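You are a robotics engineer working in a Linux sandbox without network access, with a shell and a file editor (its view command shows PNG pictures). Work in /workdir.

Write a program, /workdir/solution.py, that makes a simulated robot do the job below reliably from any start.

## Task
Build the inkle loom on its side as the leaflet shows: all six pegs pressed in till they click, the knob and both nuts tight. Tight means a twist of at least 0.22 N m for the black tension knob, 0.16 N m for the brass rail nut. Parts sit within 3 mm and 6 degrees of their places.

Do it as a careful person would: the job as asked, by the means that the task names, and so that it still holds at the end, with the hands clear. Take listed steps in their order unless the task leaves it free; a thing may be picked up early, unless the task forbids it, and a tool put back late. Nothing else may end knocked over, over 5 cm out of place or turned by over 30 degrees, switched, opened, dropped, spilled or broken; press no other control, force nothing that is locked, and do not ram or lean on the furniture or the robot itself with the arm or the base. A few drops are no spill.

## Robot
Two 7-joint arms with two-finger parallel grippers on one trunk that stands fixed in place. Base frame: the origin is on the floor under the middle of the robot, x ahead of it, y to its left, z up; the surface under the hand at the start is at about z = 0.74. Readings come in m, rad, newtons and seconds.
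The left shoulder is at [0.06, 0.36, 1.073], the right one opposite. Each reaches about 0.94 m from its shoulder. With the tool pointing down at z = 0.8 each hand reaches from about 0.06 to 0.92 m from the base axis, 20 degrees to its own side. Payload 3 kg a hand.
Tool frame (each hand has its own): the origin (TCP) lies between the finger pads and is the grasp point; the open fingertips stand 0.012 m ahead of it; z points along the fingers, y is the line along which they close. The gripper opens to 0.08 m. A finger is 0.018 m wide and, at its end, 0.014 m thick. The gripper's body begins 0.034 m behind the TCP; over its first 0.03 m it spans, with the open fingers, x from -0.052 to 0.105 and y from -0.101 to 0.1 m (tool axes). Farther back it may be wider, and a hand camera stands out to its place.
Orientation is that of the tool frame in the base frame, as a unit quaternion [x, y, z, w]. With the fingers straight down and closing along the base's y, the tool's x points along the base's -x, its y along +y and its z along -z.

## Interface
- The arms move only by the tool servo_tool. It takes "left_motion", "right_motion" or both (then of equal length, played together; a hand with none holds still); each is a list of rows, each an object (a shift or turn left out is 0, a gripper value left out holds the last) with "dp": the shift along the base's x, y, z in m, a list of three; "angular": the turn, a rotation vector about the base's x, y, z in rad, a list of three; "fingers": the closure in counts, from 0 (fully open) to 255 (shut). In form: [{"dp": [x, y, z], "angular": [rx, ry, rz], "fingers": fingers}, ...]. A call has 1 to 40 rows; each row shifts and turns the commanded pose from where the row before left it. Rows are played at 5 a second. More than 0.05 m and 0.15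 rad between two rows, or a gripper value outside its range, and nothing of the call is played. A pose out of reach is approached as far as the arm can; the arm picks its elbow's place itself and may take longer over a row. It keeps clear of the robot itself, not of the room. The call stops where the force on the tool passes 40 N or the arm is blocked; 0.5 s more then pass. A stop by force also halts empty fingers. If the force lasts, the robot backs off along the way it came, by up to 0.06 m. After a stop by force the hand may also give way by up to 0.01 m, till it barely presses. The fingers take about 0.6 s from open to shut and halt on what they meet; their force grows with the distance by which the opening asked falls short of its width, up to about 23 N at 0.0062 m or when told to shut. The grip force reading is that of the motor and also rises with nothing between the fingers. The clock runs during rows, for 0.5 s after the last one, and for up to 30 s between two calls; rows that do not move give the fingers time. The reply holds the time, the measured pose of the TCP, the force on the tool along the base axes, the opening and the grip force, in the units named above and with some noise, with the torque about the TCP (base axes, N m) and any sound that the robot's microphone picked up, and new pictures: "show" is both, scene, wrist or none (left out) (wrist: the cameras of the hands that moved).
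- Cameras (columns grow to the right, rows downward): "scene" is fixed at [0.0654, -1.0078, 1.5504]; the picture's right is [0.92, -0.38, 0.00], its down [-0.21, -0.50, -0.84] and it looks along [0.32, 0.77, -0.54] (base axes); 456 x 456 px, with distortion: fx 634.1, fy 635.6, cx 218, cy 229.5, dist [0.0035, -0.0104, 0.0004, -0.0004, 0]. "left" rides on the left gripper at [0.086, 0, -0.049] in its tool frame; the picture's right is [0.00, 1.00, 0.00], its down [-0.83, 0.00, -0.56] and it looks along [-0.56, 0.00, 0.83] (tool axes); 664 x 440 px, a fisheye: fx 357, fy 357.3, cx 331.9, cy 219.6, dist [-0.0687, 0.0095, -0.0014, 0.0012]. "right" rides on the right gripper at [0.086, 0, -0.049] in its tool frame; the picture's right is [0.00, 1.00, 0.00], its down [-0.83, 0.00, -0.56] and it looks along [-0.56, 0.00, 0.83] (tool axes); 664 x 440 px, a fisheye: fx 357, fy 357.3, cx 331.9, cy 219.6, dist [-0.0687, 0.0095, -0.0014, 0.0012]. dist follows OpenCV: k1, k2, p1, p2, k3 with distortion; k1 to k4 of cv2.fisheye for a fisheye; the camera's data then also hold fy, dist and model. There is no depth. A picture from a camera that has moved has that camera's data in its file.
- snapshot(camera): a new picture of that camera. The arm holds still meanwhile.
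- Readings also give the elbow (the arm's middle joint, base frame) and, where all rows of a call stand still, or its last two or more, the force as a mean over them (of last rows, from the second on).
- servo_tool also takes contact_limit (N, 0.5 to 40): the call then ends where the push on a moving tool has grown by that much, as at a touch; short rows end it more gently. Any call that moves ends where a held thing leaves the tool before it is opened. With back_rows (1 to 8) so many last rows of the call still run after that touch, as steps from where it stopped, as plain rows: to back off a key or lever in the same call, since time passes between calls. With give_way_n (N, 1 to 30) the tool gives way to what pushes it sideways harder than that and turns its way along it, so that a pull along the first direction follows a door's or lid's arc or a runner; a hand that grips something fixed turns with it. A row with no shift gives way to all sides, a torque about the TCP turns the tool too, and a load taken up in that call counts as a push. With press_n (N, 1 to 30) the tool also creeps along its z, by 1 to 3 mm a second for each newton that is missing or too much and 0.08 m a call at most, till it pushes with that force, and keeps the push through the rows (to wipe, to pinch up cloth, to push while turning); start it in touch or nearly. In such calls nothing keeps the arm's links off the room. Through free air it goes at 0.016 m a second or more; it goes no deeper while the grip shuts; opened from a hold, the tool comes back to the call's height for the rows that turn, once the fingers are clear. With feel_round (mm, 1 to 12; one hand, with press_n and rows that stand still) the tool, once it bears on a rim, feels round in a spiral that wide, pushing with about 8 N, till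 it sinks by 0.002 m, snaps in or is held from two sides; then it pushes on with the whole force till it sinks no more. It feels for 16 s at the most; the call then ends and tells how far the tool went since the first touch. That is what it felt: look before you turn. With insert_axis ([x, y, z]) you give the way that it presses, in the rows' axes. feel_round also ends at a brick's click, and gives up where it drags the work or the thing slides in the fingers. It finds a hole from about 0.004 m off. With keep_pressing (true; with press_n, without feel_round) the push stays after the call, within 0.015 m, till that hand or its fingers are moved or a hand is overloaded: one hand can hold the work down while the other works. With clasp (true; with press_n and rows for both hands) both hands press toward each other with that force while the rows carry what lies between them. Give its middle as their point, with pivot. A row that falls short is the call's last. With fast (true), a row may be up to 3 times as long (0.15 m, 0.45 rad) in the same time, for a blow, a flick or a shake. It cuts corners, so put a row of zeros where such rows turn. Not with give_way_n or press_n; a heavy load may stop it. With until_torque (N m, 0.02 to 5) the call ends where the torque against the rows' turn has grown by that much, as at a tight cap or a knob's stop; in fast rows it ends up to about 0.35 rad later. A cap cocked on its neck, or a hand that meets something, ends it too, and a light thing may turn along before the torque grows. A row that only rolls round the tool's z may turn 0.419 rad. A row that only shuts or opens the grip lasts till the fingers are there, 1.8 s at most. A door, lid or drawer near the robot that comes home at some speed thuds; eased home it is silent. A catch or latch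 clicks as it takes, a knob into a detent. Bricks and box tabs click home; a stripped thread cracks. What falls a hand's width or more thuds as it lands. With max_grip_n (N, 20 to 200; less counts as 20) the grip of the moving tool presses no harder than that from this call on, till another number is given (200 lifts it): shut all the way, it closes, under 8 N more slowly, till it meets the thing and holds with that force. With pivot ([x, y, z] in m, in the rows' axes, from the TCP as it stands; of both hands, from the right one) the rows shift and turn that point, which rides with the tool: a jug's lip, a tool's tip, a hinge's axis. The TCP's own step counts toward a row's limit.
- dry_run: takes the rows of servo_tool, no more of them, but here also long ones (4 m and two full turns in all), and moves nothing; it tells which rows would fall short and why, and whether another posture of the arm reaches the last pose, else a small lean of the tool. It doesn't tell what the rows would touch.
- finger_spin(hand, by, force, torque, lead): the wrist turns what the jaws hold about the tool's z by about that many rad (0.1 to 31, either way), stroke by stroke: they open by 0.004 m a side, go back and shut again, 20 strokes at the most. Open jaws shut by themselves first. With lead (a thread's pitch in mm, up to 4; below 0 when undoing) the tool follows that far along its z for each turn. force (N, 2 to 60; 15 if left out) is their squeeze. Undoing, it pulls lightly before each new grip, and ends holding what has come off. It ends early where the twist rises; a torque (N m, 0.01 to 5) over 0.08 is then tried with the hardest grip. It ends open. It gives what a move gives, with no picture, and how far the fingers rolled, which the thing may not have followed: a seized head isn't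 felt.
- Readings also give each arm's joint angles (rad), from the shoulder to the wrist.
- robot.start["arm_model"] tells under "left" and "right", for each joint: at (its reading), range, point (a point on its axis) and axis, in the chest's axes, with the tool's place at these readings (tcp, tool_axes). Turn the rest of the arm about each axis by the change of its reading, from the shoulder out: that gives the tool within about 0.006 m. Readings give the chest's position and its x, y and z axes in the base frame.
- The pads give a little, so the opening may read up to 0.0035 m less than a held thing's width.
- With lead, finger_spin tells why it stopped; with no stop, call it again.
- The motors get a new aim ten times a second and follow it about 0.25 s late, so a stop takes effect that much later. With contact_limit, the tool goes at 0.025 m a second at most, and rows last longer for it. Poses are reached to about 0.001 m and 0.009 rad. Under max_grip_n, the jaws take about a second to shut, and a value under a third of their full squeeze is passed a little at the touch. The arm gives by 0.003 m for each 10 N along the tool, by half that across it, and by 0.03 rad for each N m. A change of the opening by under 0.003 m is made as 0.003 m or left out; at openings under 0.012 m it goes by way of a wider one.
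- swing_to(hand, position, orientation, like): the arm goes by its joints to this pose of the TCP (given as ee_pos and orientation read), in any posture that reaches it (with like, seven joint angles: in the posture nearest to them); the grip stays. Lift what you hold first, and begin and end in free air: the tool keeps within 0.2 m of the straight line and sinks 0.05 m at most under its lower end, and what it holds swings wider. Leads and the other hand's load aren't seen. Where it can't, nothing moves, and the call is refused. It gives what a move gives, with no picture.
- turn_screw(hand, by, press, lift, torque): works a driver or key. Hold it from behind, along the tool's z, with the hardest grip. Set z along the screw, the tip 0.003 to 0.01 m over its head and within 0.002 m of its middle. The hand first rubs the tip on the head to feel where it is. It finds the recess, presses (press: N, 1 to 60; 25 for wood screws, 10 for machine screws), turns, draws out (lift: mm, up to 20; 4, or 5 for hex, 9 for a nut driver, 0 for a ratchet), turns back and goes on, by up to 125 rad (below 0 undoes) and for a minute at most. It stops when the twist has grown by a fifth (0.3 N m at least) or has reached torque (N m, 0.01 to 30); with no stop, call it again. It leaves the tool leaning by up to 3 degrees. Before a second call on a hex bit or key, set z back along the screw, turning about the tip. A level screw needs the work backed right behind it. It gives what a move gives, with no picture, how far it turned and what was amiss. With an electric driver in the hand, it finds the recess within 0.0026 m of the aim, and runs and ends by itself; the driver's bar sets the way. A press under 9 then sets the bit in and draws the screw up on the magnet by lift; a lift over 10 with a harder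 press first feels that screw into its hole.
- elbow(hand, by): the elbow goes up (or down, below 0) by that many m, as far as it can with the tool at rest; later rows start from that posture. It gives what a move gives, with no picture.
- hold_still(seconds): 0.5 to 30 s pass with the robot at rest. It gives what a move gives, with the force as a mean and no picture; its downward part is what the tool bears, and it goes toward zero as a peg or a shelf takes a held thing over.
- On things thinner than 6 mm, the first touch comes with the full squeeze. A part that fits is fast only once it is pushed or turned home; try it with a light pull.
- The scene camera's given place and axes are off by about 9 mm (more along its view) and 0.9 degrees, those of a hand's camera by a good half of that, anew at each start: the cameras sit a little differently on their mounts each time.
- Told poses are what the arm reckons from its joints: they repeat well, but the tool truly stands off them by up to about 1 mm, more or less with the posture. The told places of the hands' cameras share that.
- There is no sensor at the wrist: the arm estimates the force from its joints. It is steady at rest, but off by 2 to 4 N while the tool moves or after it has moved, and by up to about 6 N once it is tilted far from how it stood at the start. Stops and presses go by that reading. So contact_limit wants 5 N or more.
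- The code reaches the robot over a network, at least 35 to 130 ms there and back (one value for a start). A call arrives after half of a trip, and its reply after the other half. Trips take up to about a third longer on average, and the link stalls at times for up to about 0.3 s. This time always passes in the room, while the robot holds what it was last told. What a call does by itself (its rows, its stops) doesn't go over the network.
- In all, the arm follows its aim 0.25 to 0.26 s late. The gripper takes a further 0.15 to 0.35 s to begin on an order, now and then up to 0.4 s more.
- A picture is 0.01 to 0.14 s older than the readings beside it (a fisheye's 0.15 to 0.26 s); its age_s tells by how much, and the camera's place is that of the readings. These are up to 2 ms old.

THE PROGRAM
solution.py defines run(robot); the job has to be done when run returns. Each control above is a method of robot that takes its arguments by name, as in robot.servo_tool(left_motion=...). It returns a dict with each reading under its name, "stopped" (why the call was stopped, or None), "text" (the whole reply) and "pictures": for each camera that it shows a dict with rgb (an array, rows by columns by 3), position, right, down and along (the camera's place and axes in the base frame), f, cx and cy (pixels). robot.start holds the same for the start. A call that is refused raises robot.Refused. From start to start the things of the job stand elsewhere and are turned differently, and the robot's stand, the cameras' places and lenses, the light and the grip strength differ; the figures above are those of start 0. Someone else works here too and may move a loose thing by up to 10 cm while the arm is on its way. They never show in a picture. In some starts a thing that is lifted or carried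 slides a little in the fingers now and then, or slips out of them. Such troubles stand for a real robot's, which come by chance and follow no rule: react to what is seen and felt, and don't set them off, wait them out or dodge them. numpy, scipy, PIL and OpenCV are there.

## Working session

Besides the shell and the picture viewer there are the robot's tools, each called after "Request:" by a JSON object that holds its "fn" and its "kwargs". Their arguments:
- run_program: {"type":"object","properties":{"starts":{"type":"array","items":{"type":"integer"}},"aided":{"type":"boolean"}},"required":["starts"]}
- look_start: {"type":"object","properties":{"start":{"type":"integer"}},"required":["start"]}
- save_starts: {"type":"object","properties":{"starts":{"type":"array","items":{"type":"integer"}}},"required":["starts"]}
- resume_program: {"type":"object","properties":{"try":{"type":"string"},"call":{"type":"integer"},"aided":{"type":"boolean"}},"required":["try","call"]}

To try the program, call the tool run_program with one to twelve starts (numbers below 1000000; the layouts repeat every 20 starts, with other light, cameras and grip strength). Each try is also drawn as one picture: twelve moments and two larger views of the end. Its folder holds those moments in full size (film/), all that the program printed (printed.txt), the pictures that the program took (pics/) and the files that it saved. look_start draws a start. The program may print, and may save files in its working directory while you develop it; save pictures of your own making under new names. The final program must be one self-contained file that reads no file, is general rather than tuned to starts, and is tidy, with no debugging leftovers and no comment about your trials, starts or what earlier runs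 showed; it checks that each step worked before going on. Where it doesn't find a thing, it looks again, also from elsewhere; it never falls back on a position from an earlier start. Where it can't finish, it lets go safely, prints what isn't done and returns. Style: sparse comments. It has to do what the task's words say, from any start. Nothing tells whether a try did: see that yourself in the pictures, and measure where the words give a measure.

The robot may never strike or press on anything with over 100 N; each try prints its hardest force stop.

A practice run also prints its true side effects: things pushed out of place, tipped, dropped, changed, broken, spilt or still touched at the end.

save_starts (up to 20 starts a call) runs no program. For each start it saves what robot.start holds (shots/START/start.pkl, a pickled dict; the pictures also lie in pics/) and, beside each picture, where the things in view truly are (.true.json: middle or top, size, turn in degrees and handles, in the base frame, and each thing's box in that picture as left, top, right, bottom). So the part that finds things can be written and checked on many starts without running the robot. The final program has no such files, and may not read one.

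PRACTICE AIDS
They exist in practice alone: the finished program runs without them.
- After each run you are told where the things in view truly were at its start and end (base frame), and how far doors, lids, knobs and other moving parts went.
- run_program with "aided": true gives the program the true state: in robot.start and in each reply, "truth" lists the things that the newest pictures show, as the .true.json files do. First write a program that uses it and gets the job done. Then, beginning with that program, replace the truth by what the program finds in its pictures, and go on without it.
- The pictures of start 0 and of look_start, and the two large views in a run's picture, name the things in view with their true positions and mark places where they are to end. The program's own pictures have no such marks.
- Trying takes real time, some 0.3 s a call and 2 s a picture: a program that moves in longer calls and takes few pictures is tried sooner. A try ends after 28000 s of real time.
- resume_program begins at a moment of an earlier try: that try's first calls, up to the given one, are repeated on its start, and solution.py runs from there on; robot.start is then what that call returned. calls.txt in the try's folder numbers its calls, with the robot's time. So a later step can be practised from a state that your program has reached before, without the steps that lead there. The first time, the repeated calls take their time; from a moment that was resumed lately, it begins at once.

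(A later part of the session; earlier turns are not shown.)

```bash
cd /workdir && cat src/7_job.py; cat dev/drive.py; cat dev/lg.sh
```

```text
# ---------------------------------------------------------------- handling parts

YAWS = np.radians(np.arange(0, 360, 15))
PITCHES = (0, -0.2, 0.25, -0.4, 0.5, -0.55, 0.7, 0.9)
LIFTS = np.array([4, 5.5, 7, 8.5, 10, 11.6]) * MM
ABOUT_FACE, UPSIDE_DOWN = pose(axes=rot(Z * np.pi)), pose(axes=DOWN)
# Heights in mm of a part's origin over the frame: where it meets its seat, and where it ends.
Seat = namedtuple("Seat", "at entry home")
# local is the part's pose in the tool's frame; lean is the hand's tilt at which it would stand upright.
Grasp = namedtuple("Grasp", "arm hand local lean merit")


def girth(part):
    return 2 * part.shape.solids[0].half[1]


def gape(part):
    return girth(part) + 0.013


def stroke(part):
    return girth(part), gape(part)


def upright(local, axes, point):
    """The hand's pose, turned as little as may be from the axes, that holds a part upright at the point."""
    axes = turn_onto(axes @ local[:3, 2], Z) @ axes
    return pose(point - axes @ local[:3, 3], axes)


def round_grips(part):
    """Ways to take a round part: the lean, the part's pose and the hand's poses."""
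    either_way = part.shape in (WASHER, SLEEVE)
    for T in (part.T, part.T @ UPSIDE_DOWN)[:1 + either_way]:
        axis = T[:3, 2]
        if either_way and axis[2] < -0.1:
            continue
        point = apply(T, Z * MM * {PEG: (-10, -14), SLEEVE: (25, 15)}.get(part.shape, (0, 0))[int(axis[2] < 0.7)])
        for yaws in [YAWS] if length(axis[:2]) < 0.01 else [[heading(axis)], [heading(-axis)]]:
            tilt = np.arctan2(axis @ rot(Z * yaws[0])[:, 0], axis[2])
            for pitch in {*PITCHES, np.clip(tilt, min(PITCHES), max(PITCHES)).round(3)}:
                yield wrap(pitch - tilt), T, [pose(point, hand_axes(yaw, pitch)) for yaw in yaws]


def rail_grips(rail):
    """Ways to take the rail by its middle: square on, or rolled part of the way toward plumb."""
    T = rail.T if rail.axis[2] > 0 else rail.T @ UPSIDE_DOWN
    roll = np.arctan2(T[2, 1], T[2, 2])
    for lean in np.arange(0, min(abs(roll), 0.3) + 0.01, 0.1):
        level = T @ pose(axes=rot(-X * np.copysign(lean, roll)))
        yield lean, T, [level @ UPSIDE_DOWN, level @ ABOUT_FACE @ UPSIDE_DOWN]


class Handler(Bench):
    """Picks parts up and sets them down."""

    def seated(self, seat, height):
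        return self.frame.T @ pose(np.array([*seat.at, height]) * MM)

    def height(self, part):
        return (part.position[2] - self.frame.position[2]) / MM

    def seat_pose(self, arm, part, local, seat):
        """The best pose for putting the part on its seat, and its merit."""
        T = self.seated(seat, max(seat.home, seat.entry - 25))
        if part is self.rail:
            poses = [T @ inverse(local), T @ ABOUT_FACE @ inverse(local)]
        else:
            poses = [upright(local, hand_axes(yaw), T[:3, 3]) for yaw in YAWS]
        merit = self.rate(arm, poses, stroke(part), part)
        best = np.argmax([m + (m > 0) * 0.1 * (1 + T[:3, 1] @ arm.T[:3, 1]) for m, T in zip(merit, poses)])
        return poses[best], merit[best]

    def grasps(self, part):
        """Each arm's best grasp, in one list for each lean, the least lean first."""
        ways = rail_grips(part) if part is self.rail else round_grips(part)
        for lean, T, hands in sorted(ways, key=lambda way: abs(way[0])):
            found = []
            for arm in self.arms:
                for lift in LIFTS[LIFTS * abs(hands[0][2, 0]) < 6.5 * MM]:
                    poses = [shifted(hand, Z * lift) for hand in hands]
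                    merit = self.rate(arm, poses, stroke(part), part)
                    if merit.max() > 0:
                        hand = poses[merit.argmax()]
                        merit = min(merit.max(), 1) - 40 * lift - length(part.position - arm.chain.shoulder)
                        found.append(Grasp(arm, hand, inverse(hand) @ T, lean, merit))
                        break
            yield found

    def fetch(self, part, seat):
        """Takes the part in a grasp from which it can go on its seat, setting it down between if need be."""
        for _ in range(5):
            if part is self.rail:
                self.find_rail()
            elif part.parent is None:
                self.find(part)
            options = []
            for grasps in self.grasps(part):
                options += grasps
                fitting = [grasp for grasp in grasps
                           if part.shape not in THREADS or (part.axis[2] > 0.9999 and abs(grasp.lean) < 0.01)]
                merits = [self.seat_pose(grasp.arm, part, grasp.local, seat)[1] for grasp in fitting]
                ranked = [(grasp.merit + min(merit, 1), grasp) for grasp, merit in zip(fitting, merits) if merit > 0]
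                if ranked:
                    return self.pick(part, max(ranked, key=lambda pair: pair[0])[1])
            if not options:
                raise Trouble(f"the fingers can't get at the {part.shape.name}")
            self.lay(self.pick(part, min(options, key=lambda grasp: (
                abs(grasp.lean - np.clip(grasp.lean, min(PITCHES), max(PITCHES))) + 0.2 * abs(grasp.lean) - 0.3 * grasp.merit))), seat)
        raise Trouble(f"the {part.shape.name} won't stand upright")

    def pick(self, part, grasp):
        arm, hand, others = grasp.arm, grasp.hand, self.others(part)
        part.put(hand @ grasp.local, part.parent)
        arm.open(gape(part))
        facing = wrap(heading(np.cross(hand[:3, 1], Z)) - heading(part.position - arm.chain.shoulder))
        yaw = facing - np.copysign(np.pi / 2, facing)
        side = self.look(arm, part.position, *((0.23, yaw, 0.4) if part is self.rail else (0.16, yaw, -0.1)))
        self.travel(arm, shifted(hand, Z * 0.055))
        views, seen = [side, self.snap(arm)], part.copy()
        turn = 2 if part is self.rail or abs(part.axis[2]) < 0.9999 else 0
        fit(seen, views, others, (3, 3, 3, turn, turn, turn), (10, 6, 4, 2))
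        if min(quality(seen, view, others) for view in views) < 0.22:
            raise Trouble(f"the {part.shape.name} is not where it was")
        slew = rot(Z * rotvec(seen.T[:3, :3] @ part.T[:3, :3].T)[2])
        hand = pose(hand[:3, 3] + (seen.position - part.position) * [1, 1, 0], slew @ hand[:3, :3])
        part.put(seen.T, part.parent)
        above = shifted(hand, Z * 0.014)
        arm.creep(above)
        arm.settle(above)
        if arm.lower(0.014 + 2 * MM * (grasp.local[2, 3] > 0.01), 0.003):
            arm.shift(Z * 0.7 * MM)
        arm.settle(shifted(hand, Z * (arm.T[2, 3] - hand[2, 3])))
        local = inverse(arm.T) @ part.T
        arm.open(0)
        if not -4 * MM < arm.opening - girth(part) < 3 * MM:
            arm.open(gape(part))
            raise Trouble(f"the fingers missed the {part.shape.name}")
        self.taken_from = Thing(part.shape, part.local, part.parent)
        square = Y * np.sign(local[1, 1]) if part is self.rail else unit(local[:3, 2] * [1, 0, 1])
        local = pose(local[:3, 3] * [1, 0, 1], turn_onto(local[:3, 1 if part is self.rail else 2], square) @ local[:3, :3])
        arm.load = part.put(arm.T @ local, arm)
        arm.shift(Z * 0.025, 0.006)
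        return arm

    def release(self, arm, parent=None):
        part, arm.load = arm.load, None
        part.put(part.T, parent)
        arm.open(gape(part))

    def set_down(self, arm, goal, parent=None):
        self.travel(arm, shifted(goal, Z * 0.015))
        arm.settle(shifted(goal, Z * 0.015))
        if arm.lower(0.018, 0.003):
            arm.shift(Z * MM)
        self.release(arm, parent)
        arm.shift(Z * 0.04, 0.01)

    def lay(self, arm, seat):
        """Sets the load down on a free spot of the board, upright if the hand can, else on its side."""
        part = arm.load
        if part is self.rail:
            rest = self.board.T @ pose([-0.13, 0, 0.013], rot(Z * np.pi / 2))
            poses = [rest @ inverse(part.local), rest @ ABOUT_FACE @ inverse(part.local)]
            return self.set_down(arm, poses[self.rate(arm, poses, stroke(part)).argmax()])
        lean = np.arctan2(part.local[0, 2], -part.local[2, 2])
        limit = {PEG: -1, SLEEVE: 0.2}.get(part.shape, 0.45)
        tilts = [(wrap(pitch - lean), pitch) for pitch in {*PITCHES, np.clip(lean, min(PITCHES), max(PITCHES))}]
        tilts.sort(key=lambda pair: abs(pair[0]) if abs(pair[0]) < limit else 1 + abs(abs(pair[0]) - np.pi / 2))
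        users = [user for user in self.arms if self.seat_pose(user, part, shifted(UPSIDE_DOWN, Z * LIFTS[0]), seat)[1] > 0]
        spots = apply(self.board.T, [(x, y, 0) for x in np.arange(-0.06, 0.13, 0.02) for y in np.arange(-0.33, 0.34, 0.02)])
        raised = Thing(Shape("rests", FLOOR.solids[2:]), self.floor.T)
        free = Scene([raised, *self.others(self.floor, part)]).distances(spots + 0.005 * Z).min(0)
        far = np.max([np.min([length((spots - user.chain.shoulder)[:, :2]) for user in group], 0)
                      for group in (users or self.arms, [arm])], 0)
        order = np.argsort(0.5 * np.maximum(far - 0.68, 0) + 0.01 * length(spots - part.position) - np.minimum(free, 0.075))
        for (tilt, pitch), spot in product(tilts[:4], spots[order[:40:4]]):
            poses = []
            for yaw in YAWS:
                axes = hand_axes(yaw, pitch)
                points = apply(part.local, skin(part.shape)) @ axes.T
                poses.append(pose(spot - [*points.mean(0)[:2], points[:, 2].min() - 2 * MM], axes))
            merit = self.rate(arm, poses, stroke(part))
            if abs(tilt) > limit:
                ends = np.array([(T @ part.local)[:3, 2] for T in poses])
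                merit = np.where(merit > 0, merit + 0.5 + 0.5 * ends @ unit(arm.chain.shoulder - spot), -1)
            if merit.max() > 0:
                return self.set_down(arm, poses[merit.argmax()])
        raise Trouble(f"there is no room to set the {part.shape.name} down")


# ---------------------------------------------------------------- the job

# Where to try next, in mm along the hand's x and y, when a part has missed its seat.
SEARCH = [(0, 0), (0, 0), (1.3, 0), (-1.3, 0), (0, 1.3), (0, -1.3), (2.6, 0), (-2.6, 0),
          (1.5, 1.5), (-1.5, -1.5), (1.5, -1.5), (-1.5, 1.5)]
THREADS = {KNOB: (1.25, 0.28), NUT: (1.0, 0.2)}


class Job(Handler):
    def sight_load(self, arm, view, slack):
        """Follows the held part, which may have slid in the fingers; slack counts in its own axes."""
        part = arm.load
        seen = Thing(part.shape, pose(), part.copy())
        starts = [shifted(part.T, -Z * drop * MM) for drop in ((0, 3, 6) if slack[2] > 2 else (0,))]
        if fit_best(seen, starts, [view], self.others(part), slack, (12, 7, 4, 2)) > 0.2:
            part.put(seen.T, arm)

    def engage(self, arm, seat):
        """Brings a round part over its seat and lowers it until it has entered."""
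        part = arm.load
        hand = self.seat_pose(arm, part, part.local, seat)[0]
        self.travel(arm, shifted(hand, Z * (seat.entry + 22 - max(seat.home, seat.entry - 25)) * MM))
        across = unit(arm.T[:3, 1] * [1, 1, 0])
        for k, (x, y) in enumerate(SEARCH):
            if k < 2:
                view = self.snap(arm)
                self.sight_load(arm, view, (0.4, 0.4, 3, 1.5, 1.5, 0) if k == 0 else (0.7, 0.7, 1, 1.5, 1.5, 0))
                self.sight_frame(view)
            point = self.seated(seat, seat.entry + 4)[:3, 3] + (x * np.cross(across, Z) + y * across) * MM
            goal = upright(part.local, arm.T[:3, :3], point)
            arm.creep(goal)
            arm.settle(goal, apply(part.local, Z * skin(part.shape)[:, 2].min()))
            arm.lower(0.011)
            if self.height(part) < seat.entry - 3:
                return
            if k == 0:
                part.put(shifted(part.T, Z * MM * (seat.entry - self.height(part))), arm)
            arm.shift(Z * 0.005)
        raise Trouble(f"the {part.shape.name} does not find its seat")

    def engage_rail(self, arm, seat):
        """Lowers the rail onto both studs. An end that misses tips it in the fingers, which shows."""
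        rail, slack, hung = self.rail, (0.1, 0.5, 3, 1, 3, 0.5), np.ones(2)
        hand = self.seat_pose(arm, rail, rail.local, seat)[0]
        self.travel(arm, shifted(hand, Z * (seat.entry + 22 - seat.home) * MM))
        for x, y in SEARCH[1:]:
            view = self.snap(arm)
            self.sight_load(arm, view, slack)
            self.sight_frame(view)
            T = self.seated(seat, seat.entry + 4)
            if T[:3, 0] @ rail.T[:3, 0] < 0:
                T = T @ ABOUT_FACE
            aside = y * hung
            goal = T @ pose(np.array([x, aside.mean(), 0]) * MM, rot(Z * (aside[1] - aside[0]) / 320)) @ inverse(rail.local)
            arm.creep(goal)
            arm.settle(goal, rail.local[:3, 3], 0.002)
            arm.lower(0.011)
            self.sight_load(arm, self.snap(arm), slack)
            ends = apply(inverse(self.frame.T) @ rail.T, np.array([(*at, 0) for at in STUDS]) * MM)[:, 2] / MM
            hung = ends > seat.entry - 3
            if not hung.any():
                return
            arm.shift(Z * 0.025, 0.008)
        raise Trouble("the rail does not find its studs")

    def gauge(self, part, seat, view):
        """How many mm above its home the part stands on its seat, or None if it is not seen there."""
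        self.sight_frame(view)
        seen = Thing(part.shape, pose(), self.frame)
        starts = [self.seated(seat, height) for height in np.arange(seat.home, min(seat.entry, seat.home + 13), 3)]
        slack = {PEG: (1.5, 1.5, 3, 2, 2, 0), RAIL: (0.4, 0.4, 3, 1, 3, 0.2)}.get(part.shape, (0.4, 0.4, 3, 1, 1, 0))
        if fit_best(seen, starts, [view], self.others(part), slack, (6, 4, 2)) > 0.25:
            part.put(seen.T, self.frame)
            return self.height(part) - seat.home

    def inspect(self, arm, part, seat):
        arm.shift(Z * 0.05, 0.015)
        gap = self.gauge(part, seat, self.snap(arm))
        for yaw in (-0.9, 0.9):
            if gap is None:
                gap = self.gauge(part, seat, self.look(arm, self.seated(seat, seat.home)[:3, 3], 0.18, yaw, 0.1))
        if gap is None:
            part.put(pose([*part.position[:2], BOARD_Z]))
            raise Trouble(f"the {part.shape.name} is not on its seat")
        return gap

    def straddle(self, part, seat, openings, above):
        """Puts a hand over a part that is on its seat, the TCP so many mm above the part's origin."""
        choices = []
        for arm, pitch in product(self.arms, (0, -0.3, 0.3) if part.shape is PEG else (0,)):
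            poses = [pose(part.position + Z * (above + 8 * abs(pitch)) * MM, hand_axes(yaw, pitch)) for yaw in YAWS]
            merit = self.rate(arm, poses, openings, part)
            if merit.max() > 0:
                choices.append((merit.max() - 3 * abs(pitch), arm, poses[merit.argmax()]))
        if not choices:
            raise Trouble(f"no hand gets at the {part.shape.name}")
        _, arm, goal = max(choices, key=lambda choice: choice[0])
        arm.open(max(openings))
        self.travel(arm, shifted(goal, Z * 0.04))
        before = part.position
        self.gauge(part, seat, self.snap(arm))
        goal = shifted(goal, part.position - before)
        arm.creep(goal)
        arm.settle(goal)
        return arm

    def press_in(self, peg, seat):
        if peg.parent is not self.frame:
            arm = self.fetch(peg, seat)
            self.engage(arm, seat)
            clicked = arm.press(17)
            self.release(arm, self.frame)
            arm.shift(Z * 0.03)
            if clicked:
                return
        arm = self.straddle(peg, seat, (0,), 18)
        arm.lower(0.015)
        arm.press(32)
        if self.inspect(arm, peg, seat) > 2:
            raise Trouble("the peg is not home")

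    def slip_on(self, part, seat):
        arm = self.fetch(part, seat)
        (self.engage_rail if part is self.rail else self.engage)(arm, seat)
        drops = np.arange(0, self.height(part) - seat.home + 4, 2) * MM
        free = self.rate(arm, [shifted(arm.T, -Z * drop) for drop in drops], stroke(part), part) > 0
        arm.lower(drops[np.cumprod(free).sum() - 1] * free[0], 0.003)
        if self.height(part) > seat.entry - 15:
            raise Trouble(f"the {part.shape.name} sticks on its way down")
        self.release(arm, self.frame)
        if self.inspect(arm, part, seat) > 2:
            raise Trouble(f"the {part.shape.name} is not home")

    def screw_on(self, part, seat):
        lead, torque = THREADS[part.shape]
        if part.parent is self.frame:
            arm = self.straddle(part, seat, stroke(part), 4)
        else:
            arm = self.fetch(part, seat)
            self.engage(arm, seat)
            arm.lower(0.006)
            arm.load = None
            part.put(part.T, self.frame)
        for _ in range(8):
            reply = arm.call("finger_spin", hand=arm.side, by=4 * np.pi, lead=lead, torque=torque)
            gap = self.gauge(part, seat, self.snap(arm))
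            if gap is None or reply["stopped"]:
                break
            arm.settle(pose(self.seated(seat, seat.home + gap + 4)[:3, 3], turn_onto(arm.T[:3, 2], -Z) @ arm.T[:3, :3]))
        if self.inspect(arm, part, seat) > 2 or "twist" not in (reply["stopped"] or ""):
            raise Trouble(f"the {part.shape.name} is not tight")

    def steps(self):
        holes = sorted(HOLES, key=lambda at: -length(self.seated(Seat(at, 0, 0), 0)[:3, 3] - self.left.chain.shoulder))
        pegs = sorted(self.pegs, key=lambda peg: length(peg.position - self.right.chain.shoulder))
        return [*[(self.press_in, peg, Seat(at, 91, 80)) for peg, at in zip(pegs, holes)],
                (self.slip_on, self.washer, Seat(BOLT, BOLT_TIP + 1.5, 1.5)),
                (self.slip_on, self.sleeve, Seat(BOLT, BOLT_TIP + 35, 38)),
                (self.screw_on, self.knob, Seat(BOLT, BOLT_TIP + 11.5, 84.5)),
                (self.slip_on, self.rail, Seat((0, 0), STUD_TIP + 6, POST_TOP + 6)),
                *[(self.screw_on, nut, Seat(at, STUD_TIP + 11.5, POST_TOP + 23.5)) for nut, at in zip(self.nuts, STUDS)]]

    def recover(self):
        for arm in self.arms:
            if arm.load:
                self.set_down(arm, self.taken_from.T @ inverse(arm.load.local), self.taken_from.parent)
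        self.find_plate(self.frame)

    def attempt(self, step, *arguments):
        for count in range(4):
            try:
                if count:
                    self.recover()
                return step(*arguments)
            except (Trouble, self.robot.Refused) as trouble:
                print(f"Trying again: {trouble}")
        raise Trouble("too many tries")

    def build(self):
        self.survey()
        for step in self.steps():
            self.attempt(*step)
        for arm in self.arms:
            self.park(arm)


def run(robot):
    Job(robot).build()
import sys,os,pickle,time,traceback,json; sys.path.insert(0,'/workdir/dev')
import numpy as np, sol
from sol import *
np.set_printoptions(precision=1,suppress=True,linewidth=200)
LOG=open('log.txt','w',buffering=1)
def log(*a): print(*a,file=LOG)
S={'depth':0,'n':0,'pic':0,'truth':[],'job':None}
NAMES={'peg':'warp peg','washer':'steel loom washer','sleeve':'dark tension sleeve','knob':'black tension knob','nut':'brass rail nut','rail':'dark side rail','frame':'loom frame','holder':'warp peg holder'}
MID={'peg':(0,0,-45.5),'knob':(0,0,-3),'nut':(0,0,-3),'frame':(0,71,42.5),'holder':(0,0,-9)}
def err(t):
    c=apply(t.T,np.array(MID.get(t.shape.name,(0,0,0)))*MM)
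    L=[x for x in S['truth'] if x['name']==NAMES.get(t.shape.name)]
    if not L: return ''
    x=min(L,key=lambda x:length(c-x['centre']))
    return 'err%s tilt %.1f/%s'%((c-x['centre'])*1000,np.degrees(angle(t.axis,Z)),x['tilt'])
class Spy:
    def __init__(s,robot): s.r=robot; s.start=robot.start; s.Refused=robot.Refused
    def __getattr__(s,n):
        def f(**k):
            r=getattr(s.r,n)(**k); S['n']+=1
            if n=='snapshot': S['truth']=r.get('truth') or []; S['pic']+=1
            ind=' '*S['depth']
            if n=='dry_run':
                if 'fall short' in r['text']: log(ind,'DRY',r['text'][:200])
                return r
            h=k.get('hand') or ('left' if 'left_motion' in k else 'right')
            extra=[l for l in r['text'].split('\n') if l.startswith(('heard','fingers rolled','strokes'))]
            if n!='snapshot' and (r.get('stopped') or extra or S.get('loud')):
                log(ind,'#%d'%S['n'],n,h,np.array(r[h+'_ee_pos'])*1000,'F',r[h+'_wrist_force'],'Tz',r[h+'_torque'][2],'w',r[h+'_width'],(r['stopped'] or '').replace('the force on the tool changed by as much as was asked','touch')[:70].split(';')[0],*extra)
            return r
        return f
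def short(a):
    if isinstance(a,Thing): return a.shape.name
    if isinstance(a,Arm): return a.side
    if isinstance(a,Grasp): return '%s yaw%.2f pitch%.2f lean%.2f local%s m%.2f'%(a.arm.side,heading(np.cross(a.hand[:3,1],Z)),np.arcsin(a.hand[2,0]),a.lean,a.local[:3,3]*1000,a.merit)
    if isinstance(a,Seat): return str(a.at)
    if isinstance(a,(float,np.floating)): return '%.3f'%a
    if isinstance(a,(bool,np.bool_,int)): return str(a)
    return ''
def spy_on(cls,name,loud=False):
    if not hasattr(cls,name): return
    orig=getattr(cls,name)
    def f(self,*a,**k):
        log(' '*S['depth']+name,*[x for x in map(short,a) if x],'[#%d p%d t%d]'%(S['n'],S['pic'],S['job'].left.readings['t'])); S['depth']+=1; was=S.get('loud'); S['loud']=loud or was
        try:
            r=orig(self,*a,**k)
            if r is not None and short(r) and not isinstance(r,Arm): log(' '*S['depth']+'->',short(r))
            return r
        except Trouble as e:
            if not getattr(e,'told',0): log(' '*S['depth']+'TROUBLE',e,'[#%d p%d]'%(S['n'],S['pic'])); e.told=1
            raise
        finally: S['depth']-=1; S['loud']=was
    setattr(cls,name,f)
def spy_fit(name):
    orig=getattr(sol,name)
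    def f(thing,*a,**k):
        if S.get('infit'): return orig(thing,*a,**k)
        S['infit']=1; before=None if name=='recognise' else thing.T.copy()
        try: r=orig(thing,*a,**k)
        finally: S['infit']=0
        if name=='recognise': log(' '*S['depth']+'recognise',thing.name,'q%.2f'%r[1],r[0].position*1000,err(r[0]))
        elif length(thing.position-before[:3,3])<1e-6: log(' '*S['depth']+'q',thing.shape.name,'%.2f'%r)
        else: log(' '*S['depth']+name,thing.shape.name,'q%.2f'%r,'moved',(thing.position-before[:3,3])*1000,'turn',np.degrees(rotvec(thing.T[:3,:3]@before[:3,:3].T)) if name=='fit' else np.degrees(thing.axis[:2]),err(thing),'p%d'%S['pic'])
        return r
    setattr(sol,name,f)
for n in ('fit','fit_best','recognise'): spy_fit(n)
for n in 'survey calibrate match find_plate examine find fetch pick lay set_down engage gauge straddle press_in slip_on screw_on recover fetch_rail mount_rail find_rail engage_rail tighten check'.split(): spy_on(Job,n)
spy_on(Arm,'press',True); spy_on(Arm,'swing')
VIEWS=[]
snap0=Cell.snap
def snap(self,arm):
    v=snap0(self,arm)
    VIEWS.append(dict(n=S['pic'],picture=v.picture,T=v.hand.T,opening=arm.opening,side=arm.side,truth=S['truth'],things=[(t.shape.name,t.T.copy(),t is arm.load) for t in self.things]))
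    return v
Cell.snap=snap
def drive(robot,only=None,body=None):
    t0=time.time(); job=S['job']=Job(Spy(robot))
    if only:
        steps0=job.steps; job.steps=lambda:[steps0()[k] for k in only]
    try: (body or Job.build)(job)
    except Trouble as e: log('FAILED',e); print('FAILED')
    except Exception: log(traceback.format_exc()); print(traceback.format_exc()[-300:])
    pickle.dump(dict(views=VIEWS,lens={a.side:(a.lens.error,a.lens.grey) for a in job.arms}),open('views.pkl','wb'))
    log('END real %d s cpu %d s calls %d pics %d'%(time.time()-t0,time.process_time(),S['n'],S['pic']))
#!/bin/bash
# lg.sh run start [from-pattern] [lines]
f=/workdir/runs/$(printf %03d $1)_start$2/log.txt
awk -v p="${3:-^(press_in|slip_on|screw_on|hang_rail|mount_rail)}" '$0~p{on=1} on' $f | grep -v "^  File\|^    r=\|~~~\|^ *q \|gauge\|-> True" | sed 's/servo_tool //; s/stopped in row/row/; s/ (\(left\|right\) hand)//; s/\[#\([0-9]*\) p\([0-9]*\) t[0-9]*\]/#\1p\2/; s/  */ /2g; s/turn \[-*0\. *-*0\. *-*0\.\]//' | cut -c1-150 | head -${4:-60}
```

```bash
cd /workdir && ls runs | tail -30; dev/lg.sh 20 0 "" 140
```

```text
010_start4
011_start0
012_start14
012_start2
013_start11
013_start13
013_start16
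013_start18
013_start19
013_start3
013_start35
013_start4
013_start5
013_start6
014_start0
015_start4
016_start0
017_start0
018_start0
018_start1
019_start0
019_start11
019_start13
019_start4
020_start0
020_start11
020_start13
020_start2
020_start3
020_start4
slip_on rail (0, 0) #75p13
 fetch rail (0, 0) #75p13
  find_rail #75p13
   match rail #88p15
    fit rail q0.79 moved [-0.3 -0.9 -0.3] turn [ 0. -0. -0.1] err[0.7 0.1 0.7] tilt 0.0/0 p15
   fit_best rail q0.81 moved [ 0.2 -0. -0.3] turn [-3.3 0. ] err[0.9 0.1 0.3] tilt 3.3/0 p15
  pick rail left yaw-1.57 pitch-0.00 lean0.00 local[ 0. -0.2 4. ] m0.09 #88p15
   fit rail q0.80 moved [ 0.1 -0.6 -0.2] turn [-0.1 0.4 0. ] err[ 1. -0.5 0.1] tilt 2.9/0 p17
 engage_rail left (0, 0) #114p17
  fit_best rail q0.87 moved [ 1.1 0. -0.4] turn [ 0. -0.3] err[1.4 0. 0.1] tilt 0.3/3 p18
  fit frame q0.58 moved [-0.2 -0.4 0. ]  err[ 0.7 -1. -0.4] tilt 0.0/0 p18
  fit_best rail q0.87 moved [-0.1 0. -0.1] turn [0.2 0.3] err[ 1.5 -0.3 -0.5] tilt 0.3/3 p19
  fit frame q0.58 moved [ 0.3 0.1 -0.1]  err[ 0.9 -0.9 -0.5] tilt 0.0/0 p20
  fit_best rail q0.90 moved [-0.2 0. 85.9] turn [-0. -0.1] err[ 1.8 0.6 -0.1] tilt 0.1/0 p20
  -> -0.102
screw_on nut (-160, 0) #135p20
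 fetch nut (-160, 0) #135p20
  find nut #135p20
   examine nut #135p20
    recognise nut q0.77 [ 549.8 -395.4 761.2] err[ 0.8 -0.4 0.2] tilt 0.0/0
    recognise washer q0.28 [ 473.7 -290. 756.2] err[ 0.7 3. -1.8] tilt 0.0/0
    recognise knob q0.56 [ 480.5 -378.2 761.4] err[ 0.5 -0.2 0.4] tilt 0.0/0
    recognise nut q0.72 [ 658.5 -328.2 761.2] err[ 1.5 -0.2 0.2] tilt 0.0/0
  pick nut right yaw2.88 pitch0.00 lean-0.00 local[0. 0. 4.] m0.26 #149p22
   fit nut q0.79 moved [-0.4 0.1 0.2]  err[ 0.4 -0.3 0.4] tilt 0.0/0 p24
 engage right (-160, 0) #172p24
   #173 right [ 548.7 -395.5 900.2] F [0.5, 0.8, -2.4] Tz -0.03 w 0.0 row 5: the held thing left the tool
  TROUBLE the nut slipped out of the fingers [#173 p24]
recover #173p24
 find_plate frame #173p24
  match frame #179p25
   fit frame q0.71 moved [ 2.8 -1.8 0.1] turn [-0. -0. -1.6] err[ 0.8 -0.3 -0.4] tilt 0.0/0 p25
screw_on nut (-160, 0) #179p25
 fetch nut (-160, 0) #179p25
  find nut #179p25
   examine nut #179p25
    recognise nut q0.66 [ 569.3 -362.5 754.6] err[ 1.3 0.5 -0.4] tilt 180.0/180
    recognise washer q0.28 [ 472.8 -296.6 760.3] err[-0.2 -3.6 2.3] tilt 8.7/0
    recognise knob q0.58 [ 480.6 -378.2 761.1] err[ 0.6 -0.2 0.1] tilt 0.0/0
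    recognise nut q0.72 [ 658.5 -328.1 761.3] err[ 1.5 -0.1 0.3] tilt 0.0/0
  pick nut right yaw1.83 pitch-0.55 lean2.59 local[6.1 0. 9.9] m-0.06 #190p27
   fit nut q0.51 moved [-0.7 0.2 0.5]  err[0.6 0.8 0.2] tilt 180.0/180 p29
  lay right (-160, 0) #208p29
   set_down right #208p29
     #220 right [ 577.3 -361. 765.8] F [0.7, 2.6, -0.8] Tz 0.37 w 0.023 row 7: touch
     #221 right [ 577.7 -360.8 765.8] F [1.0, 2.3, -0.3] Tz 0.37 w 0.023 row 1: touch
  find nut #224p29
   examine nut #224p29
    recognise nut q0.63 [ 578.9 -361.4 762.3] err[ 1.2 0.5 -0.4] tilt 54.5/57
    recognise washer q0.64 [ 473.5 -292.7 758. ] err[ 0.5 0.3 -0. ] tilt 0.0/0
    recognise sleeve q0.77 [ 620.2 -255.7 784.6] err[ 1.2 0.3 -0.4] tilt 0.0/0
    recognise knob q0.52 [ 480.5 -378. 761.2] err[ 0.5 -0. 0.2] tilt 0.0/0
    recognise nut q0.75 [ 658.3 -328.2 761.1] err[ 1.3 -0.2 0.1] tilt 0.0/0
  pick nut right yaw-1.01 pitch-0.20 lean0.75 local[0.8 0. 3.9] m-0.00 #236p31
   fit nut q0.65 moved [-0.3 -0.3 0.3] turn [-0. 0.3 -0.4] err[ 0.8 0.2 -0.1] tilt 54.4/57 p33
  lay right (-160, 0) #263p33
   set_down right #263p33
     #270 right [ 573.7 -354.8 765.3] F [-0.9, 1.0, 1.8] Tz 0.22 w 0.023 row 7: touch
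     #271 right [ 573.7 -354.9 765.3] F [-0.7, 1.7, 1.5] Tz 0.23 w 0.023 row 2: touch
  find nut #274p33
   examine nut #274p33
    recognise nut q0.79 [ 574.9 -356.3 761.1] err[ 0.9 -0.3 0.1] tilt 0.0/0
    recognise washer q0.61 [ 473.5 -293. 758.1] err[0.5 0. 0.1] tilt 0.0/0
    recognise sleeve q0.77 [ 620.1 -256. 784.8] err[ 1.1 -0. -0.2] tilt 0.0/0
    recognise knob q0.54 [ 480.5 -378.2 761.3] err[ 0.5 -0.2 0.3] tilt 0.0/0
    recognise nut q0.74 [ 658.2 -328.4 761.2] err[ 1.2 -0.4 0.2] tilt 0.0/0
  pick nut right yaw0.26 pitch0.00 lean0.00 local[0. 0. 4.] m0.24 #286p35
   fit nut q0.81 moved [-0.3 0.4 0.6]  err[0.5 0.1 0.6] tilt 0.0/0 p37
 engage right (-160, 0) #316p37
   #319 right [ 614.9 -157.9 909.4] F [-1.6, 0.3, 1.9] Tz 0.0 w 0.0 row 6: the held thing left the tool
  TROUBLE the nut slipped out of the fingers [#319 p37]
recover #319p37
 find_plate frame #319p37
  match frame #324p38
   fit frame q0.72 moved [ 2.9 -1.8 0.1] turn [-0. -0. -1.6] err[ 0.9 -0.3 -0.4] tilt 0.0/0 p38
screw_on nut (-160, 0) #324p38
 fetch nut (-160, 0) #324p38
  find nut #324p38
   examine nut #324p38
    recognise nut q0.62 [ 608.6 -228.3 754.6] err[ 0.6 0.7 -0.4] tilt 180.0/180
    recognise sleeve q0.75 [ 619.3 -256. 784.6] err[ 0.3 -0. -0.4] tilt 0.0/0
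   examine nut #335p40
    recognise nut q0.65 [ 608.5 -228.3 755.3] err[0.5 0.7 0.3] tilt 180.0/180
    recognise sleeve q0.73 [ 619.6 -255.9 784.3] err[ 0.6 0.1 -0.7] tilt 0.0/0
    recognise nut q0.75 [ 657.6 -328.1 761.5] err[ 0.6 -0.1 0.5] tilt 0.0/0
  TROUBLE the fingers can't get at the nut [#347 p42]
recover #347p42
 find_plate frame #347p42
  match frame #353p43
   fit frame q0.71 moved [ 2.7 -1.7 0. ] turn [-0. -0. -1.6] err[ 0.7 -0.2 -0.5] tilt 0.0/0 p43
screw_on nut (-160, 0) #353p43
 fetch nut (-160, 0) #353p43
  find nut #353p43
   examine nut #353p43
    recognise nut q0.65 [ 608.8 -228.2 755.1] err[0.8 0.8 0.1] tilt 180.0/180
    recognise sleeve q0.75 [ 619.8 -255.9 784.5] err[ 0.8 0.1 -0.5] tilt 0.0/0
    recognise nut q0.74 [ 657.9 -328.2 761.4] err[ 0.9 -0.2 0.4] tilt 0.0/0
  TROUBLE the fingers can't get at the nut [#364 p45]
FAILED too many tries
END real 476 s cpu 38 s calls 364 pics 45
```

```bash
cd /workdir && cat runs/020_start11/log.txt | cut -c1-170 | head -60; cat dev/rv.py; cat dev/dl.py
```

```text
survey [#0 p0 t0]
 match board [#8 p1 t7]
  fit board q0.40 moved [ -7.2 -12.3  -0.4] turn [ 0.  -0.  -0.2]  p1
  -> True
 match frame [#8 p1 t7]
  fit frame q0.64 moved [ 0.5 -3.4 -1.2] turn [0.  0.  0.5] err[ 1.4  0.6 -1.7] tilt 0.0/0 p1
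  -> True
 calibrate right [#13 p2 t15]
  fit frame q0.63 moved [-2.5 -0.1  0.9] turn [0.  0.  1.2] err[-1.2  2.1 -0.8] tilt 0.0/0 p7
  q frame 0.72
  q frame 0.76
  q frame 0.00
  q frame 0.48
  q frame 0.68
  find_plate frame [#40 p7 t40]
   match frame [#45 p8 t47]
    fit frame q0.62 moved [ 0.6 -0.7 -1.4] turn [0.  0.  0.3] err[ 1.5  0.2 -1.9] tilt 0.0/0 p8
    -> True
  fit frame q0.61 moved [-1.9  3.3  0.7] turn [ 0.   0.  -0.6] err[-0.4  2.8 -1.2] tilt 0.0/0 p13
  q frame 0.55
  q frame 0.41
  q frame 0.37
  q frame 0.54
  q frame 0.69
  find_plate frame [#72 p13 t73]
   match frame [#77 p14 t79]
    fit frame q0.62 moved [ 0.5 -1.1 -1.4] turn [0.  0.  0.4] err[ 1.4 -0.1 -1.9] tilt 0.0/0 p14
    -> True
  fit frame q0.63 moved [-2.   3.2  0.7] turn [ 0.   0.  -0.3] err[-0.6  2.7 -1.2] tilt 0.0/0 p19
  q frame 0.53
  q frame 0.43
  q frame 0.40
  q frame 0.56
  q frame 0.70
  find_plate frame [#104 p19 t106]
   match frame [#109 p20 t112]
    fit frame q0.62 moved [ 0.5 -1.2 -1.4] turn [0.  0.  0.3] err[ 1.5 -0.2 -1.9] tilt 0.0/0 p20
    -> True
  TROUBLE the camera could not be checked on the frame [#109 p20]
FAILED the camera could not be checked on the frame
END real 118 s cpu 6 s calls 109 pics 20
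from dl import *
import sol
SH={s.name:s for s in (FRAME,BOARD,FLOOR,LEAFLET,HOLDER,PEG,WASHER,SLEEVE,KNOB,NUT,RAIL)}
def load(run,start):
    d=pickle.load(open(f'/workdir/runs/{run:03d}_start{start}/views.pkl','rb')); lens={}
    for k,(e,g) in d['lens'].items(): lens[k]=Lens(); lens[k].error,lens[k].grey=e,g
    V={}
    for x in d['views']:
        v=View(x['picture'],Thing(hand_shape(x['opening']),x['T']),lens[x['side']]); v.truth=x['truth']; v.side=x['side']
        v.things=[Thing(SH[n],T) for n,T,held in x['things']]; v.held=[t for t,(n,T,h) in zip(v.things,x['things']) if h]; V[x['n']]=v
    return V
def named(v,n): return [t for t in v.things if t.shape.name==n]
def over(v,nxt=None,names=None,g=0.8):
    im=bgr(v,g); things=(nxt or v).things
    for t in things:
        if t.shape.name in ('leaflet',) or (names and t.shape.name not in names) or t.position[2]<0.5: continue
        try: local,n,seen,w,kind=match_edges(v,t,[o for o in things if o is not t and o.shape.name not in('floor','leaflet')],2)
        except Exception as e: continue
        for u in v.project(apply(t.T,local)): cv2.circle(im,(int(u[0]*16),int(u[1]*16)),6,(0,0,255),-1,cv2.LINE_AA,4)
    return im
if __name__=='__main__':
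    ims=[]
    for a in sys.argv[2:]:
        r,s,ns=a.split(':'); V=load(int(r),s)
        for n in map(int,ns.split(',')): ims.append(label(over(V[n],V.get(n+1) if sys.argv[1]=='next' else None) if sys.argv[1]!='raw' else bgr(V[n],0.8),f'{s} p{n}'))
    grid(ims,2 if len(ims)<=4 else 3,'a.png',1 if len(ims)<=4 else 0.75)
import sys,pickle,time,glob,os; sys.path.insert(0,'/workdir/dev')
from sol import *
np.set_printoptions(precision=3,suppress=True,linewidth=200)
STARTS=sorted(int(os.path.basename(f)[:-4]) for f in glob.glob('/workdir/data/[0-9]*.pkl'))
def data(s):
    d=pickle.load(open(f'/workdir/data/{s}.pkl','rb')); lens={'left':Lens(),'right':Lens()}
    f=f'/workdir/data/lens{s}.pkl'
    if os.path.exists(f): lens=pickle.load(open(f,'rb'))
    d['lens']=lens
    d['v']={k:View(x['picture'],Thing(hand_shape(x['opening']),x['T']),lens[x['side']]) for k,x in d['views'].items()}
    d['get']=lambda n:[t for t in d['truth'] if t['name']==n]
    return d
def bgr(v,g=1.0): return (255*(np.clip(v.rgb[:,:,::-1],0,255)/255)**g).astype(np.uint8).copy()
def grid(ims,nc,out,sc=1):
    ims=[cv2.resize(i,None,fx=sc,fy=sc,interpolation=cv2.INTER_AREA if sc<1 else cv2.INTER_CUBIC) for i in ims]
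    ims=[cv2.cvtColor(i,cv2.COLOR_GRAY2BGR) if i.ndim==2 else i for i in ims]
    H=max(i.shape[0] for i in ims);W=max(i.shape[1] for i in ims)
    ims=[cv2.copyMakeBorder(i,0,H-i.shape[0],0,W-i.shape[1],0) for i in ims]
    while len(ims)%nc: ims.append(np.zeros_like(ims[0]))
    cv2.imwrite('/workdir/dev/'+out,np.vstack([np.hstack(ims[i:i+nc]) for i in range(0,len(ims),nc)]))
def label(im,t): cv2.putText(im,str(t),(3,14),0,0.5,(0,255,255),1); return im
def world(d):
    g=d['get']; f=g('loom frame')[0]; R=rot(Z*np.radians(f['yaw'])); o=np.array(f['centre'])-R@[0,0.071,0]; o[2]=FRAME_Z
    b=g('green project board')[0]; h=g('warp peg holder')[0]; r=g('dark side rail')[0]
    w=dict(frame=Thing(FRAME,pose(o,R)),board=Thing(BOARD,pose([*b['centre'][:2],BOARD_Z],rot(Z*np.radians(b['yaw']+90)))),
      holder=Thing(HOLDER,pose([*h['centre'][:2],0.768],rot(Z*np.radians(h['yaw']+90)))),rail=Thing(RAIL,pose(r['centre'],rot(Z*np.radians(r['yaw'])))))
    for i,p in enumerate(g('warp peg')): w[f'peg{i}']=Thing(PEG,pose([*p['centre'][:2],0.847]))
    S={'steel loom washer':WASHER,'dark tension sleeve':SLEEVE,'black tension knob':KNOB,'brass rail nut':NUT}
    for i,p in enumerate(d['parts']): w[f'part{i}']=Thing(S[p['name']],pose(np.array(p['centre'])+Z*0.003*(S[p['name']] in (KNOB,NUT))))
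    return w
def show(v,things,others=(),c=None,half=(60,60),sc=3,width=2,g=0.7):
    c=v.project(things[0].position) if c is None else c
    x0,y0=int(c[0]-half[0]),int(c[1]-half[1])
    im=cv2.warpAffine(bgr(v,g),np.array([[sc,0,-x0*sc],[0,sc,-y0*sc]],float),(int(2*half[0]*sc),int(2*half[1]*sc)),flags=cv2.INTER_CUBIC)
    for t in things:
        local,n,seen,w,kind=match_edges(v,t,[o for o in others if o is not t],width)
        if not len(local): continue
        for u,ww,k,s in zip((v.project(apply(t.T,local))-[x0,y0])*sc,w,kind,(seen-[x0,y0])*sc):
            col=[(0,255,0),(255,200,0),(0,255,255)][k] if ww>0.25 else (0,0,255)
            cv2.circle(im,(int(u[0]*16),int(u[1]*16)),12,col,-1,cv2.LINE_AA,4)
    return im
```

```bash
cd /workdir && dev/lg.sh 20 3 "^screw_on" 170 | grep -v "recognise \(washer\|knob\|sleeve\)"
```

```text
screw_on nut (-160, 0) #137p20
 fetch nut (-160, 0) #137p20
  find nut #137p20
   examine nut #137p20
    recognise nut q0.81 [ 397.5 -223.9 761.1] err[0.5 1.1 0.1] tilt 0.0/0
    recognise nut q0.60 [ 385.3 -334.8 745. ] err[ 0.3 0.2 -0. ] tilt 180.0/180
  pick nut right yaw-0.79 pitch0.00 lean0.00 local[0. 0. 4.] m0.21 #149p22
   fit nut q0.80 moved [ 0. -0. -0.2] turn [ 0. -0. -0.] err[ 0.5 1.1 -0.1] tilt 0.0/0 p24
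 engage right (-160, 0) #179p24
   #180 right [ 396.9 -224.7 876.8] F [-0.6, -0.7, -0.7] Tz -0.01 w 0.0 row 4: the held thing left the tool
  TROUBLE the nut slipped out of the fingers [#180 p24]
recover #180p24
 find_plate frame #180p24
  match frame #189p25
   fit frame q0.59 moved [-0.3 0.3 -0.3] turn [-0. 0. -0.5] err[ 0.7 0.1 -0.8] tilt 0.0/0 p25
screw_on nut (-160, 0) #189p25
 fetch nut (-160, 0) #189p25
  find nut #189p25
   examine nut #189p25
    recognise nut q0.72 [ 429. -202.4 755.1] err[-0. 0.6 0.1] tilt 180.0/180
    recognise nut q0.61 [ 385.2 -334.7 745.3] err[0.2 0.3 0.3] tilt 180.0/180
  pick nut right yaw2.36 pitch-0.55 lean2.59 local[6.1 0. 9.9] m0.02 #203p27
   fit nut q0.65 moved [-0.3 0.3 -0.1]  err[-0.3 0.9 0. ] tilt 180.0/180 p29
  lay right (-160, 0) #226p29
   set_down right #226p29
     #234 right [ 428.8 -256.1 765.5] F [-1.3, -1.0, 1.0] Tz 0.13 w 0.0226 row 7: touch
  find nut #237p29
   examine nut #237p29
    recognise nut q0.66 [ 430.7 -261.7 762.2] err[ 0.1 0.7 -0.5] tilt 55.6/57
    recognise nut q0.67 [ 385.2 -334.9 745.1] err[0.2 0.1 0.1] tilt 180.0/180
  pick nut left yaw-3.00 pitch0.70 lean-0.27 local[-2.6 0. 3.1] m0.05 #249p31
   fit nut q0.61 moved [ 0.3 -0.2 0.4] turn [ 0.2 -0.9 0.2] err[0.5 0.5 0. ] tilt 56.5/57 p33
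  lay left (-160, 0) #274p33
   set_down left #274p33
     #280 left [494.4 24.5 764.5] F [-0.7, 0.2, 1.8] Tz 0.21 w 0.0228 row 7: touch
     #281 left [495.2 24.7 764.6] F [-0.2, 1.3, 1.1] Tz 0.12 w 0.0228 row 2: touch
  find nut #284p33
   examine nut #284p33
    recognise nut q0.79 [493.3 25.5 761.2] err[1.3 0.5 0.2] tilt 0.0/0
  pick nut right yaw3.14 pitch0.00 lean-0.00 local[0. 0. 4.] m0.18 #296p35
   fit nut q0.87 moved [-0.8 0.6 0.3]  err[0.5 1.1 0.5] tilt 0.0/0 p37
 engage right (-160, 0) #325p37
  fit_best nut q0.69 moved [-0.2 0.9 0.6] turn [ 0.4 -0.1] err[-0.3 0.6 -0.1] tilt 0.4/0 p38
  fit frame q0.59 moved [-1. 1.1 0.7] turn [-0. 0. 0.2] err[-0.3 1.4 -0.2] tilt 0.0/0 p38
   #339 right [392.9 232.9 883.8] F [0.0, 0.2, -0.8] Tz 0.07 w 0.0228 row 6: touch
   #340 right [392.9 232.9 883.8] F [0.0, 0.4, -0.8] Tz 0.09 w 0.0228 row 2: touch
  #341 right [392.9 232.9 883.8] F [0.0, 0.2, -0.3] Tz 0.09 w 0.0228 row 3: touch
  #342 finger_spin right [392.4 232.8 881.4] F [0.4, -0.5, -0.1] Tz 0.01 w 0.036 fingers rolled: 12.566 strokes: 5
  fit frame q0.71 moved [ 0.6 0.1 -0.7] turn [ 0. 0. -0.2] err[ 0.3 1.2 -0.8] tilt 0.0/0 p39
  fit_best nut q0.78 moved [ -3.5 159.9 107.2] turn [-0.6 -0.2] err[ 0.8 0.4 -0.1] tilt 0.6/0 p39
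  -> 3.717
  #349 finger_spin right [393. 233.2 876.5] F [-1.1, 0.5, -0.1] Tz 0.14 w 0.0362 fingers rolled: 12.566 strokes: 5
  fit frame q0.69 moved [-0. 0.3 0.1] turn [ 0. 0. -0.1] err[ 0.2 0.5 -0.7] tilt 0.0/0 p40
  fit_best nut q0.77 moved [ -3.5 160. 105.5] turn [-0.8 -0. ] err[0.8 0.8 0.3] tilt 0.8/0 p40
  -> 1.955
  #358 finger_spin right [394.4 233.4 876. ] F [-0.3, 0.3, -0.8] Tz 0.21 w 0.0362 fingers rolled: 12.566 strokes: 5
  fit frame q0.70 moved [ 0.5 0.3 -0.1] turn [ 0. 0. -0.2] err[ 0.7 0.6 -0.8] tilt 0.0/0 p41
  fit_best nut q0.74 moved [ -2.9 160. 103.4] turn [-0.8 0.4] err[0.9 1.1 0. ] tilt 1.0/0 p41
  -> -0.131
  #363 finger_spin right [394.8 233.7 876.2] F [-1.1, 0.6, -1.1] Tz 0.14 w 0.0372 the twist at the wrist rose to the torque asked for fingers rolled: 
  fit frame q0.67 moved [-0.4 0.2 -0.2] turn [ 0. 0. -0.] err[ 0.3 0.8 -1. ] tilt 0.0/0 p42
  fit_best nut q0.77 moved [ -2.8 160. 103.3] turn [-0.9 0.2] err[ 0.6 0.4 -0.1] tilt 0.9/0 p42
  -> -0.155
  fit frame q0.65 moved [-0.4 -0.2 0. ]  err[-0. 0.6 -1. ] tilt 0.0/0 p43
  fit_best nut q0.83 moved [ -3.1 160.2 103.6] turn [0.3 0.3] err[-0.2 0.3 0.1] tilt 0.4/0 p43
  -> 0.088
screw_on nut (160, 0) #368p43
 fetch nut (160, 0) #368p43
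  find nut #368p43
   examine nut #368p43
    recognise nut q0.68 [ 385. -334.7 745.4] err[-0. 0.3 0.4] tilt 180.0/180
  pick nut right yaw3.14 pitch-0.55 lean2.59 local[5.2 0. 8.5] m0.14 #379p45
   fit nut q0.68 moved [-0.1 0. -0.1]  err[-0.2 0.3 0.3] tilt 180.0/180 p47
  lay right (160, 0) #398p47
   set_down right #398p47
     #410 right [ 427.7 -256.4 765.6] F [-1.4, -0.5, 1.1] Tz 0.17 w 0.0228 row 7: touch
     #411 right [ 427.8 -256.4 765.6] F [-1.8, -0.5, 0.8] Tz 0.2 w 0.0228 row 1: touch
  find nut #414p47
   examine nut #414p47
    recognise nut q0.67 [ 429.4 -255.7 762.9] err[0.8 0.4 0.2] tilt 55.0/57
  pick nut left yaw-3.09 pitch0.70 lean-0.26 local[-2.6 0. 3.1] m0.06 #426p49
   fit nut q0.59 moved [ 0.6 -0.5 -0.1] turn [ 0.2 -1.5 0.2] err[ 1.5 -0.1 0.2] tilt 56.5/57 p51
  lay left (160, 0) #455p51
   set_down left #455p51
     #456 left [ 429.9 -256.1 918.9] F [0.5, 1.5, -1.4] Tz -0.02 w 0.0 row 6: the held thing left the tool heard: thud
    TROUBLE the nut slipped out of the fingers [#456 p51]
recover #456p51
 find_plate frame #456p51
  match frame #461p52
   fit frame q0.59 moved [-0.3 1.4 -0.3] turn [-0. 0. -1.1] err[ 0.7 -0.5 -0.8] tilt 0.0/0 p52
screw_on nut (160, 0) #461p52
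 fetch nut (160, 0) #461p52
  find nut #461p52
   examine nut #461p52
    recognise nut q0.80 [ 433.4 -237. 761.2] err[0.4 0. 0.2] tilt 0.0/0
  pick nut left yaw0.00 pitch0.00 lean0.00 local[0. 0. 4.] m0.07 #475p54
   fit nut q0.83 moved [ 0.6 -0.2 0.3]  err[ 0.9 -0.2 0.5] tilt 0.0/0 p56
 engage left (160, 0) #506p56
  fit_best nut q0.73 moved [ 0.9 0.6 -0.5] turn [-1.1 0.2] err[ 2.4 0.7 -0.1] tilt 1.1/0 p57
  fit frame q0.76 moved [0.6 0.6 0.2]  err[ 1.4 0.2 -0.6] tilt 0.0/0 p57
  #521 left [400.4 -86.4 881.9] F [-0.2, 1.3, 0.6] Tz 0.15 w 0.0228 row 3: touch
  #522 finger_spin left [397.1 -86. 880. ] F [1.2, 3.1, -0.6] Tz 0.19 w 0.0362 fingers rolled: 12.566 strokes: 5
  fit frame q0.59 moved [-1.7 0.1 -0. ] turn [-0. 0. -0.5] err[ 0.7 -0.4 -0.6] tilt 0.0/0 p58
  fit_best nut q0.64 moved [ 1.2 -160. 107.7] turn [ 1. -0.4] err[0.8 0.2 0.6] tilt 1.1/0 p58
  -> 4.202
  #529 finger_spin left [395.6 -84.8 877.7] F [1.7, 2.0, 0.2] Tz 0.1 w 0.0362 fingers rolled: 12.566 strokes: 6
  fit frame q0.60 moved [-0.9 1.3 0. ] turn [-0. 0. -0.3] err[ 0.7 0.5 -0.6] tilt 0.0/0 p59
  fit_best nut q0.63 moved [ 0.3 -160. 105.7] turn [ 1. -0.1] err[1. 0.5 0.6] tilt 1.0/0 p59
  -> 2.153
  #538 finger_spin left [393.8 -82.7 877.4] F [0.6, 1.3, -0.5] Tz 0.19 w 0.0362 fingers rolled: 12.566 strokes: 6
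  fit frame q0.63 moved [-0.7 2. -0.2] turn [-0. 0. -0.3] err[ 1. 0.2 -0.8] tilt 0.0/0 p60
  fit_best nut q0.63 moved [ -0.6 -159.8 103.7] turn [ 0.8 -0.2] err[0.4 0.7 0.4] tilt 0.8/0 p60
  -> 0.176
  #543 finger_spin left [394.7 -82.9 876.3] F [0.0, 1.1, 0.6] Tz 0.08 w 0.0362 the twist at the wrist rose to the torque asked for fingers rolled: 0.2
  fit frame q0.56 moved [0.1 0.5 0. ] turn [-0. 0. -0.1] err[ 1.1 -0.3 -0.8] tilt 0.0/0 p61
  fit_best nut q0.57 moved [ -0.9 -159.9 103.7] turn [ 1. -0.1] err[0.2 0.1 0.4] tilt 1.1/0 p61
  -> 0.179
  fit frame q0.54 moved [-0.1 0.3 -0.3]  err[ 1. -0.1 -1.1] tilt 0.0/0 p62
  fit_best nut q0.81 moved [ -0.6 -160. 103.6] turn [ 0.1 -0.4] err[ 0.5 0.3 -0. ] tilt 0.4/0 p62
  -> 0.074
END real 1197 s cpu 34 s calls 551 pics 62
```

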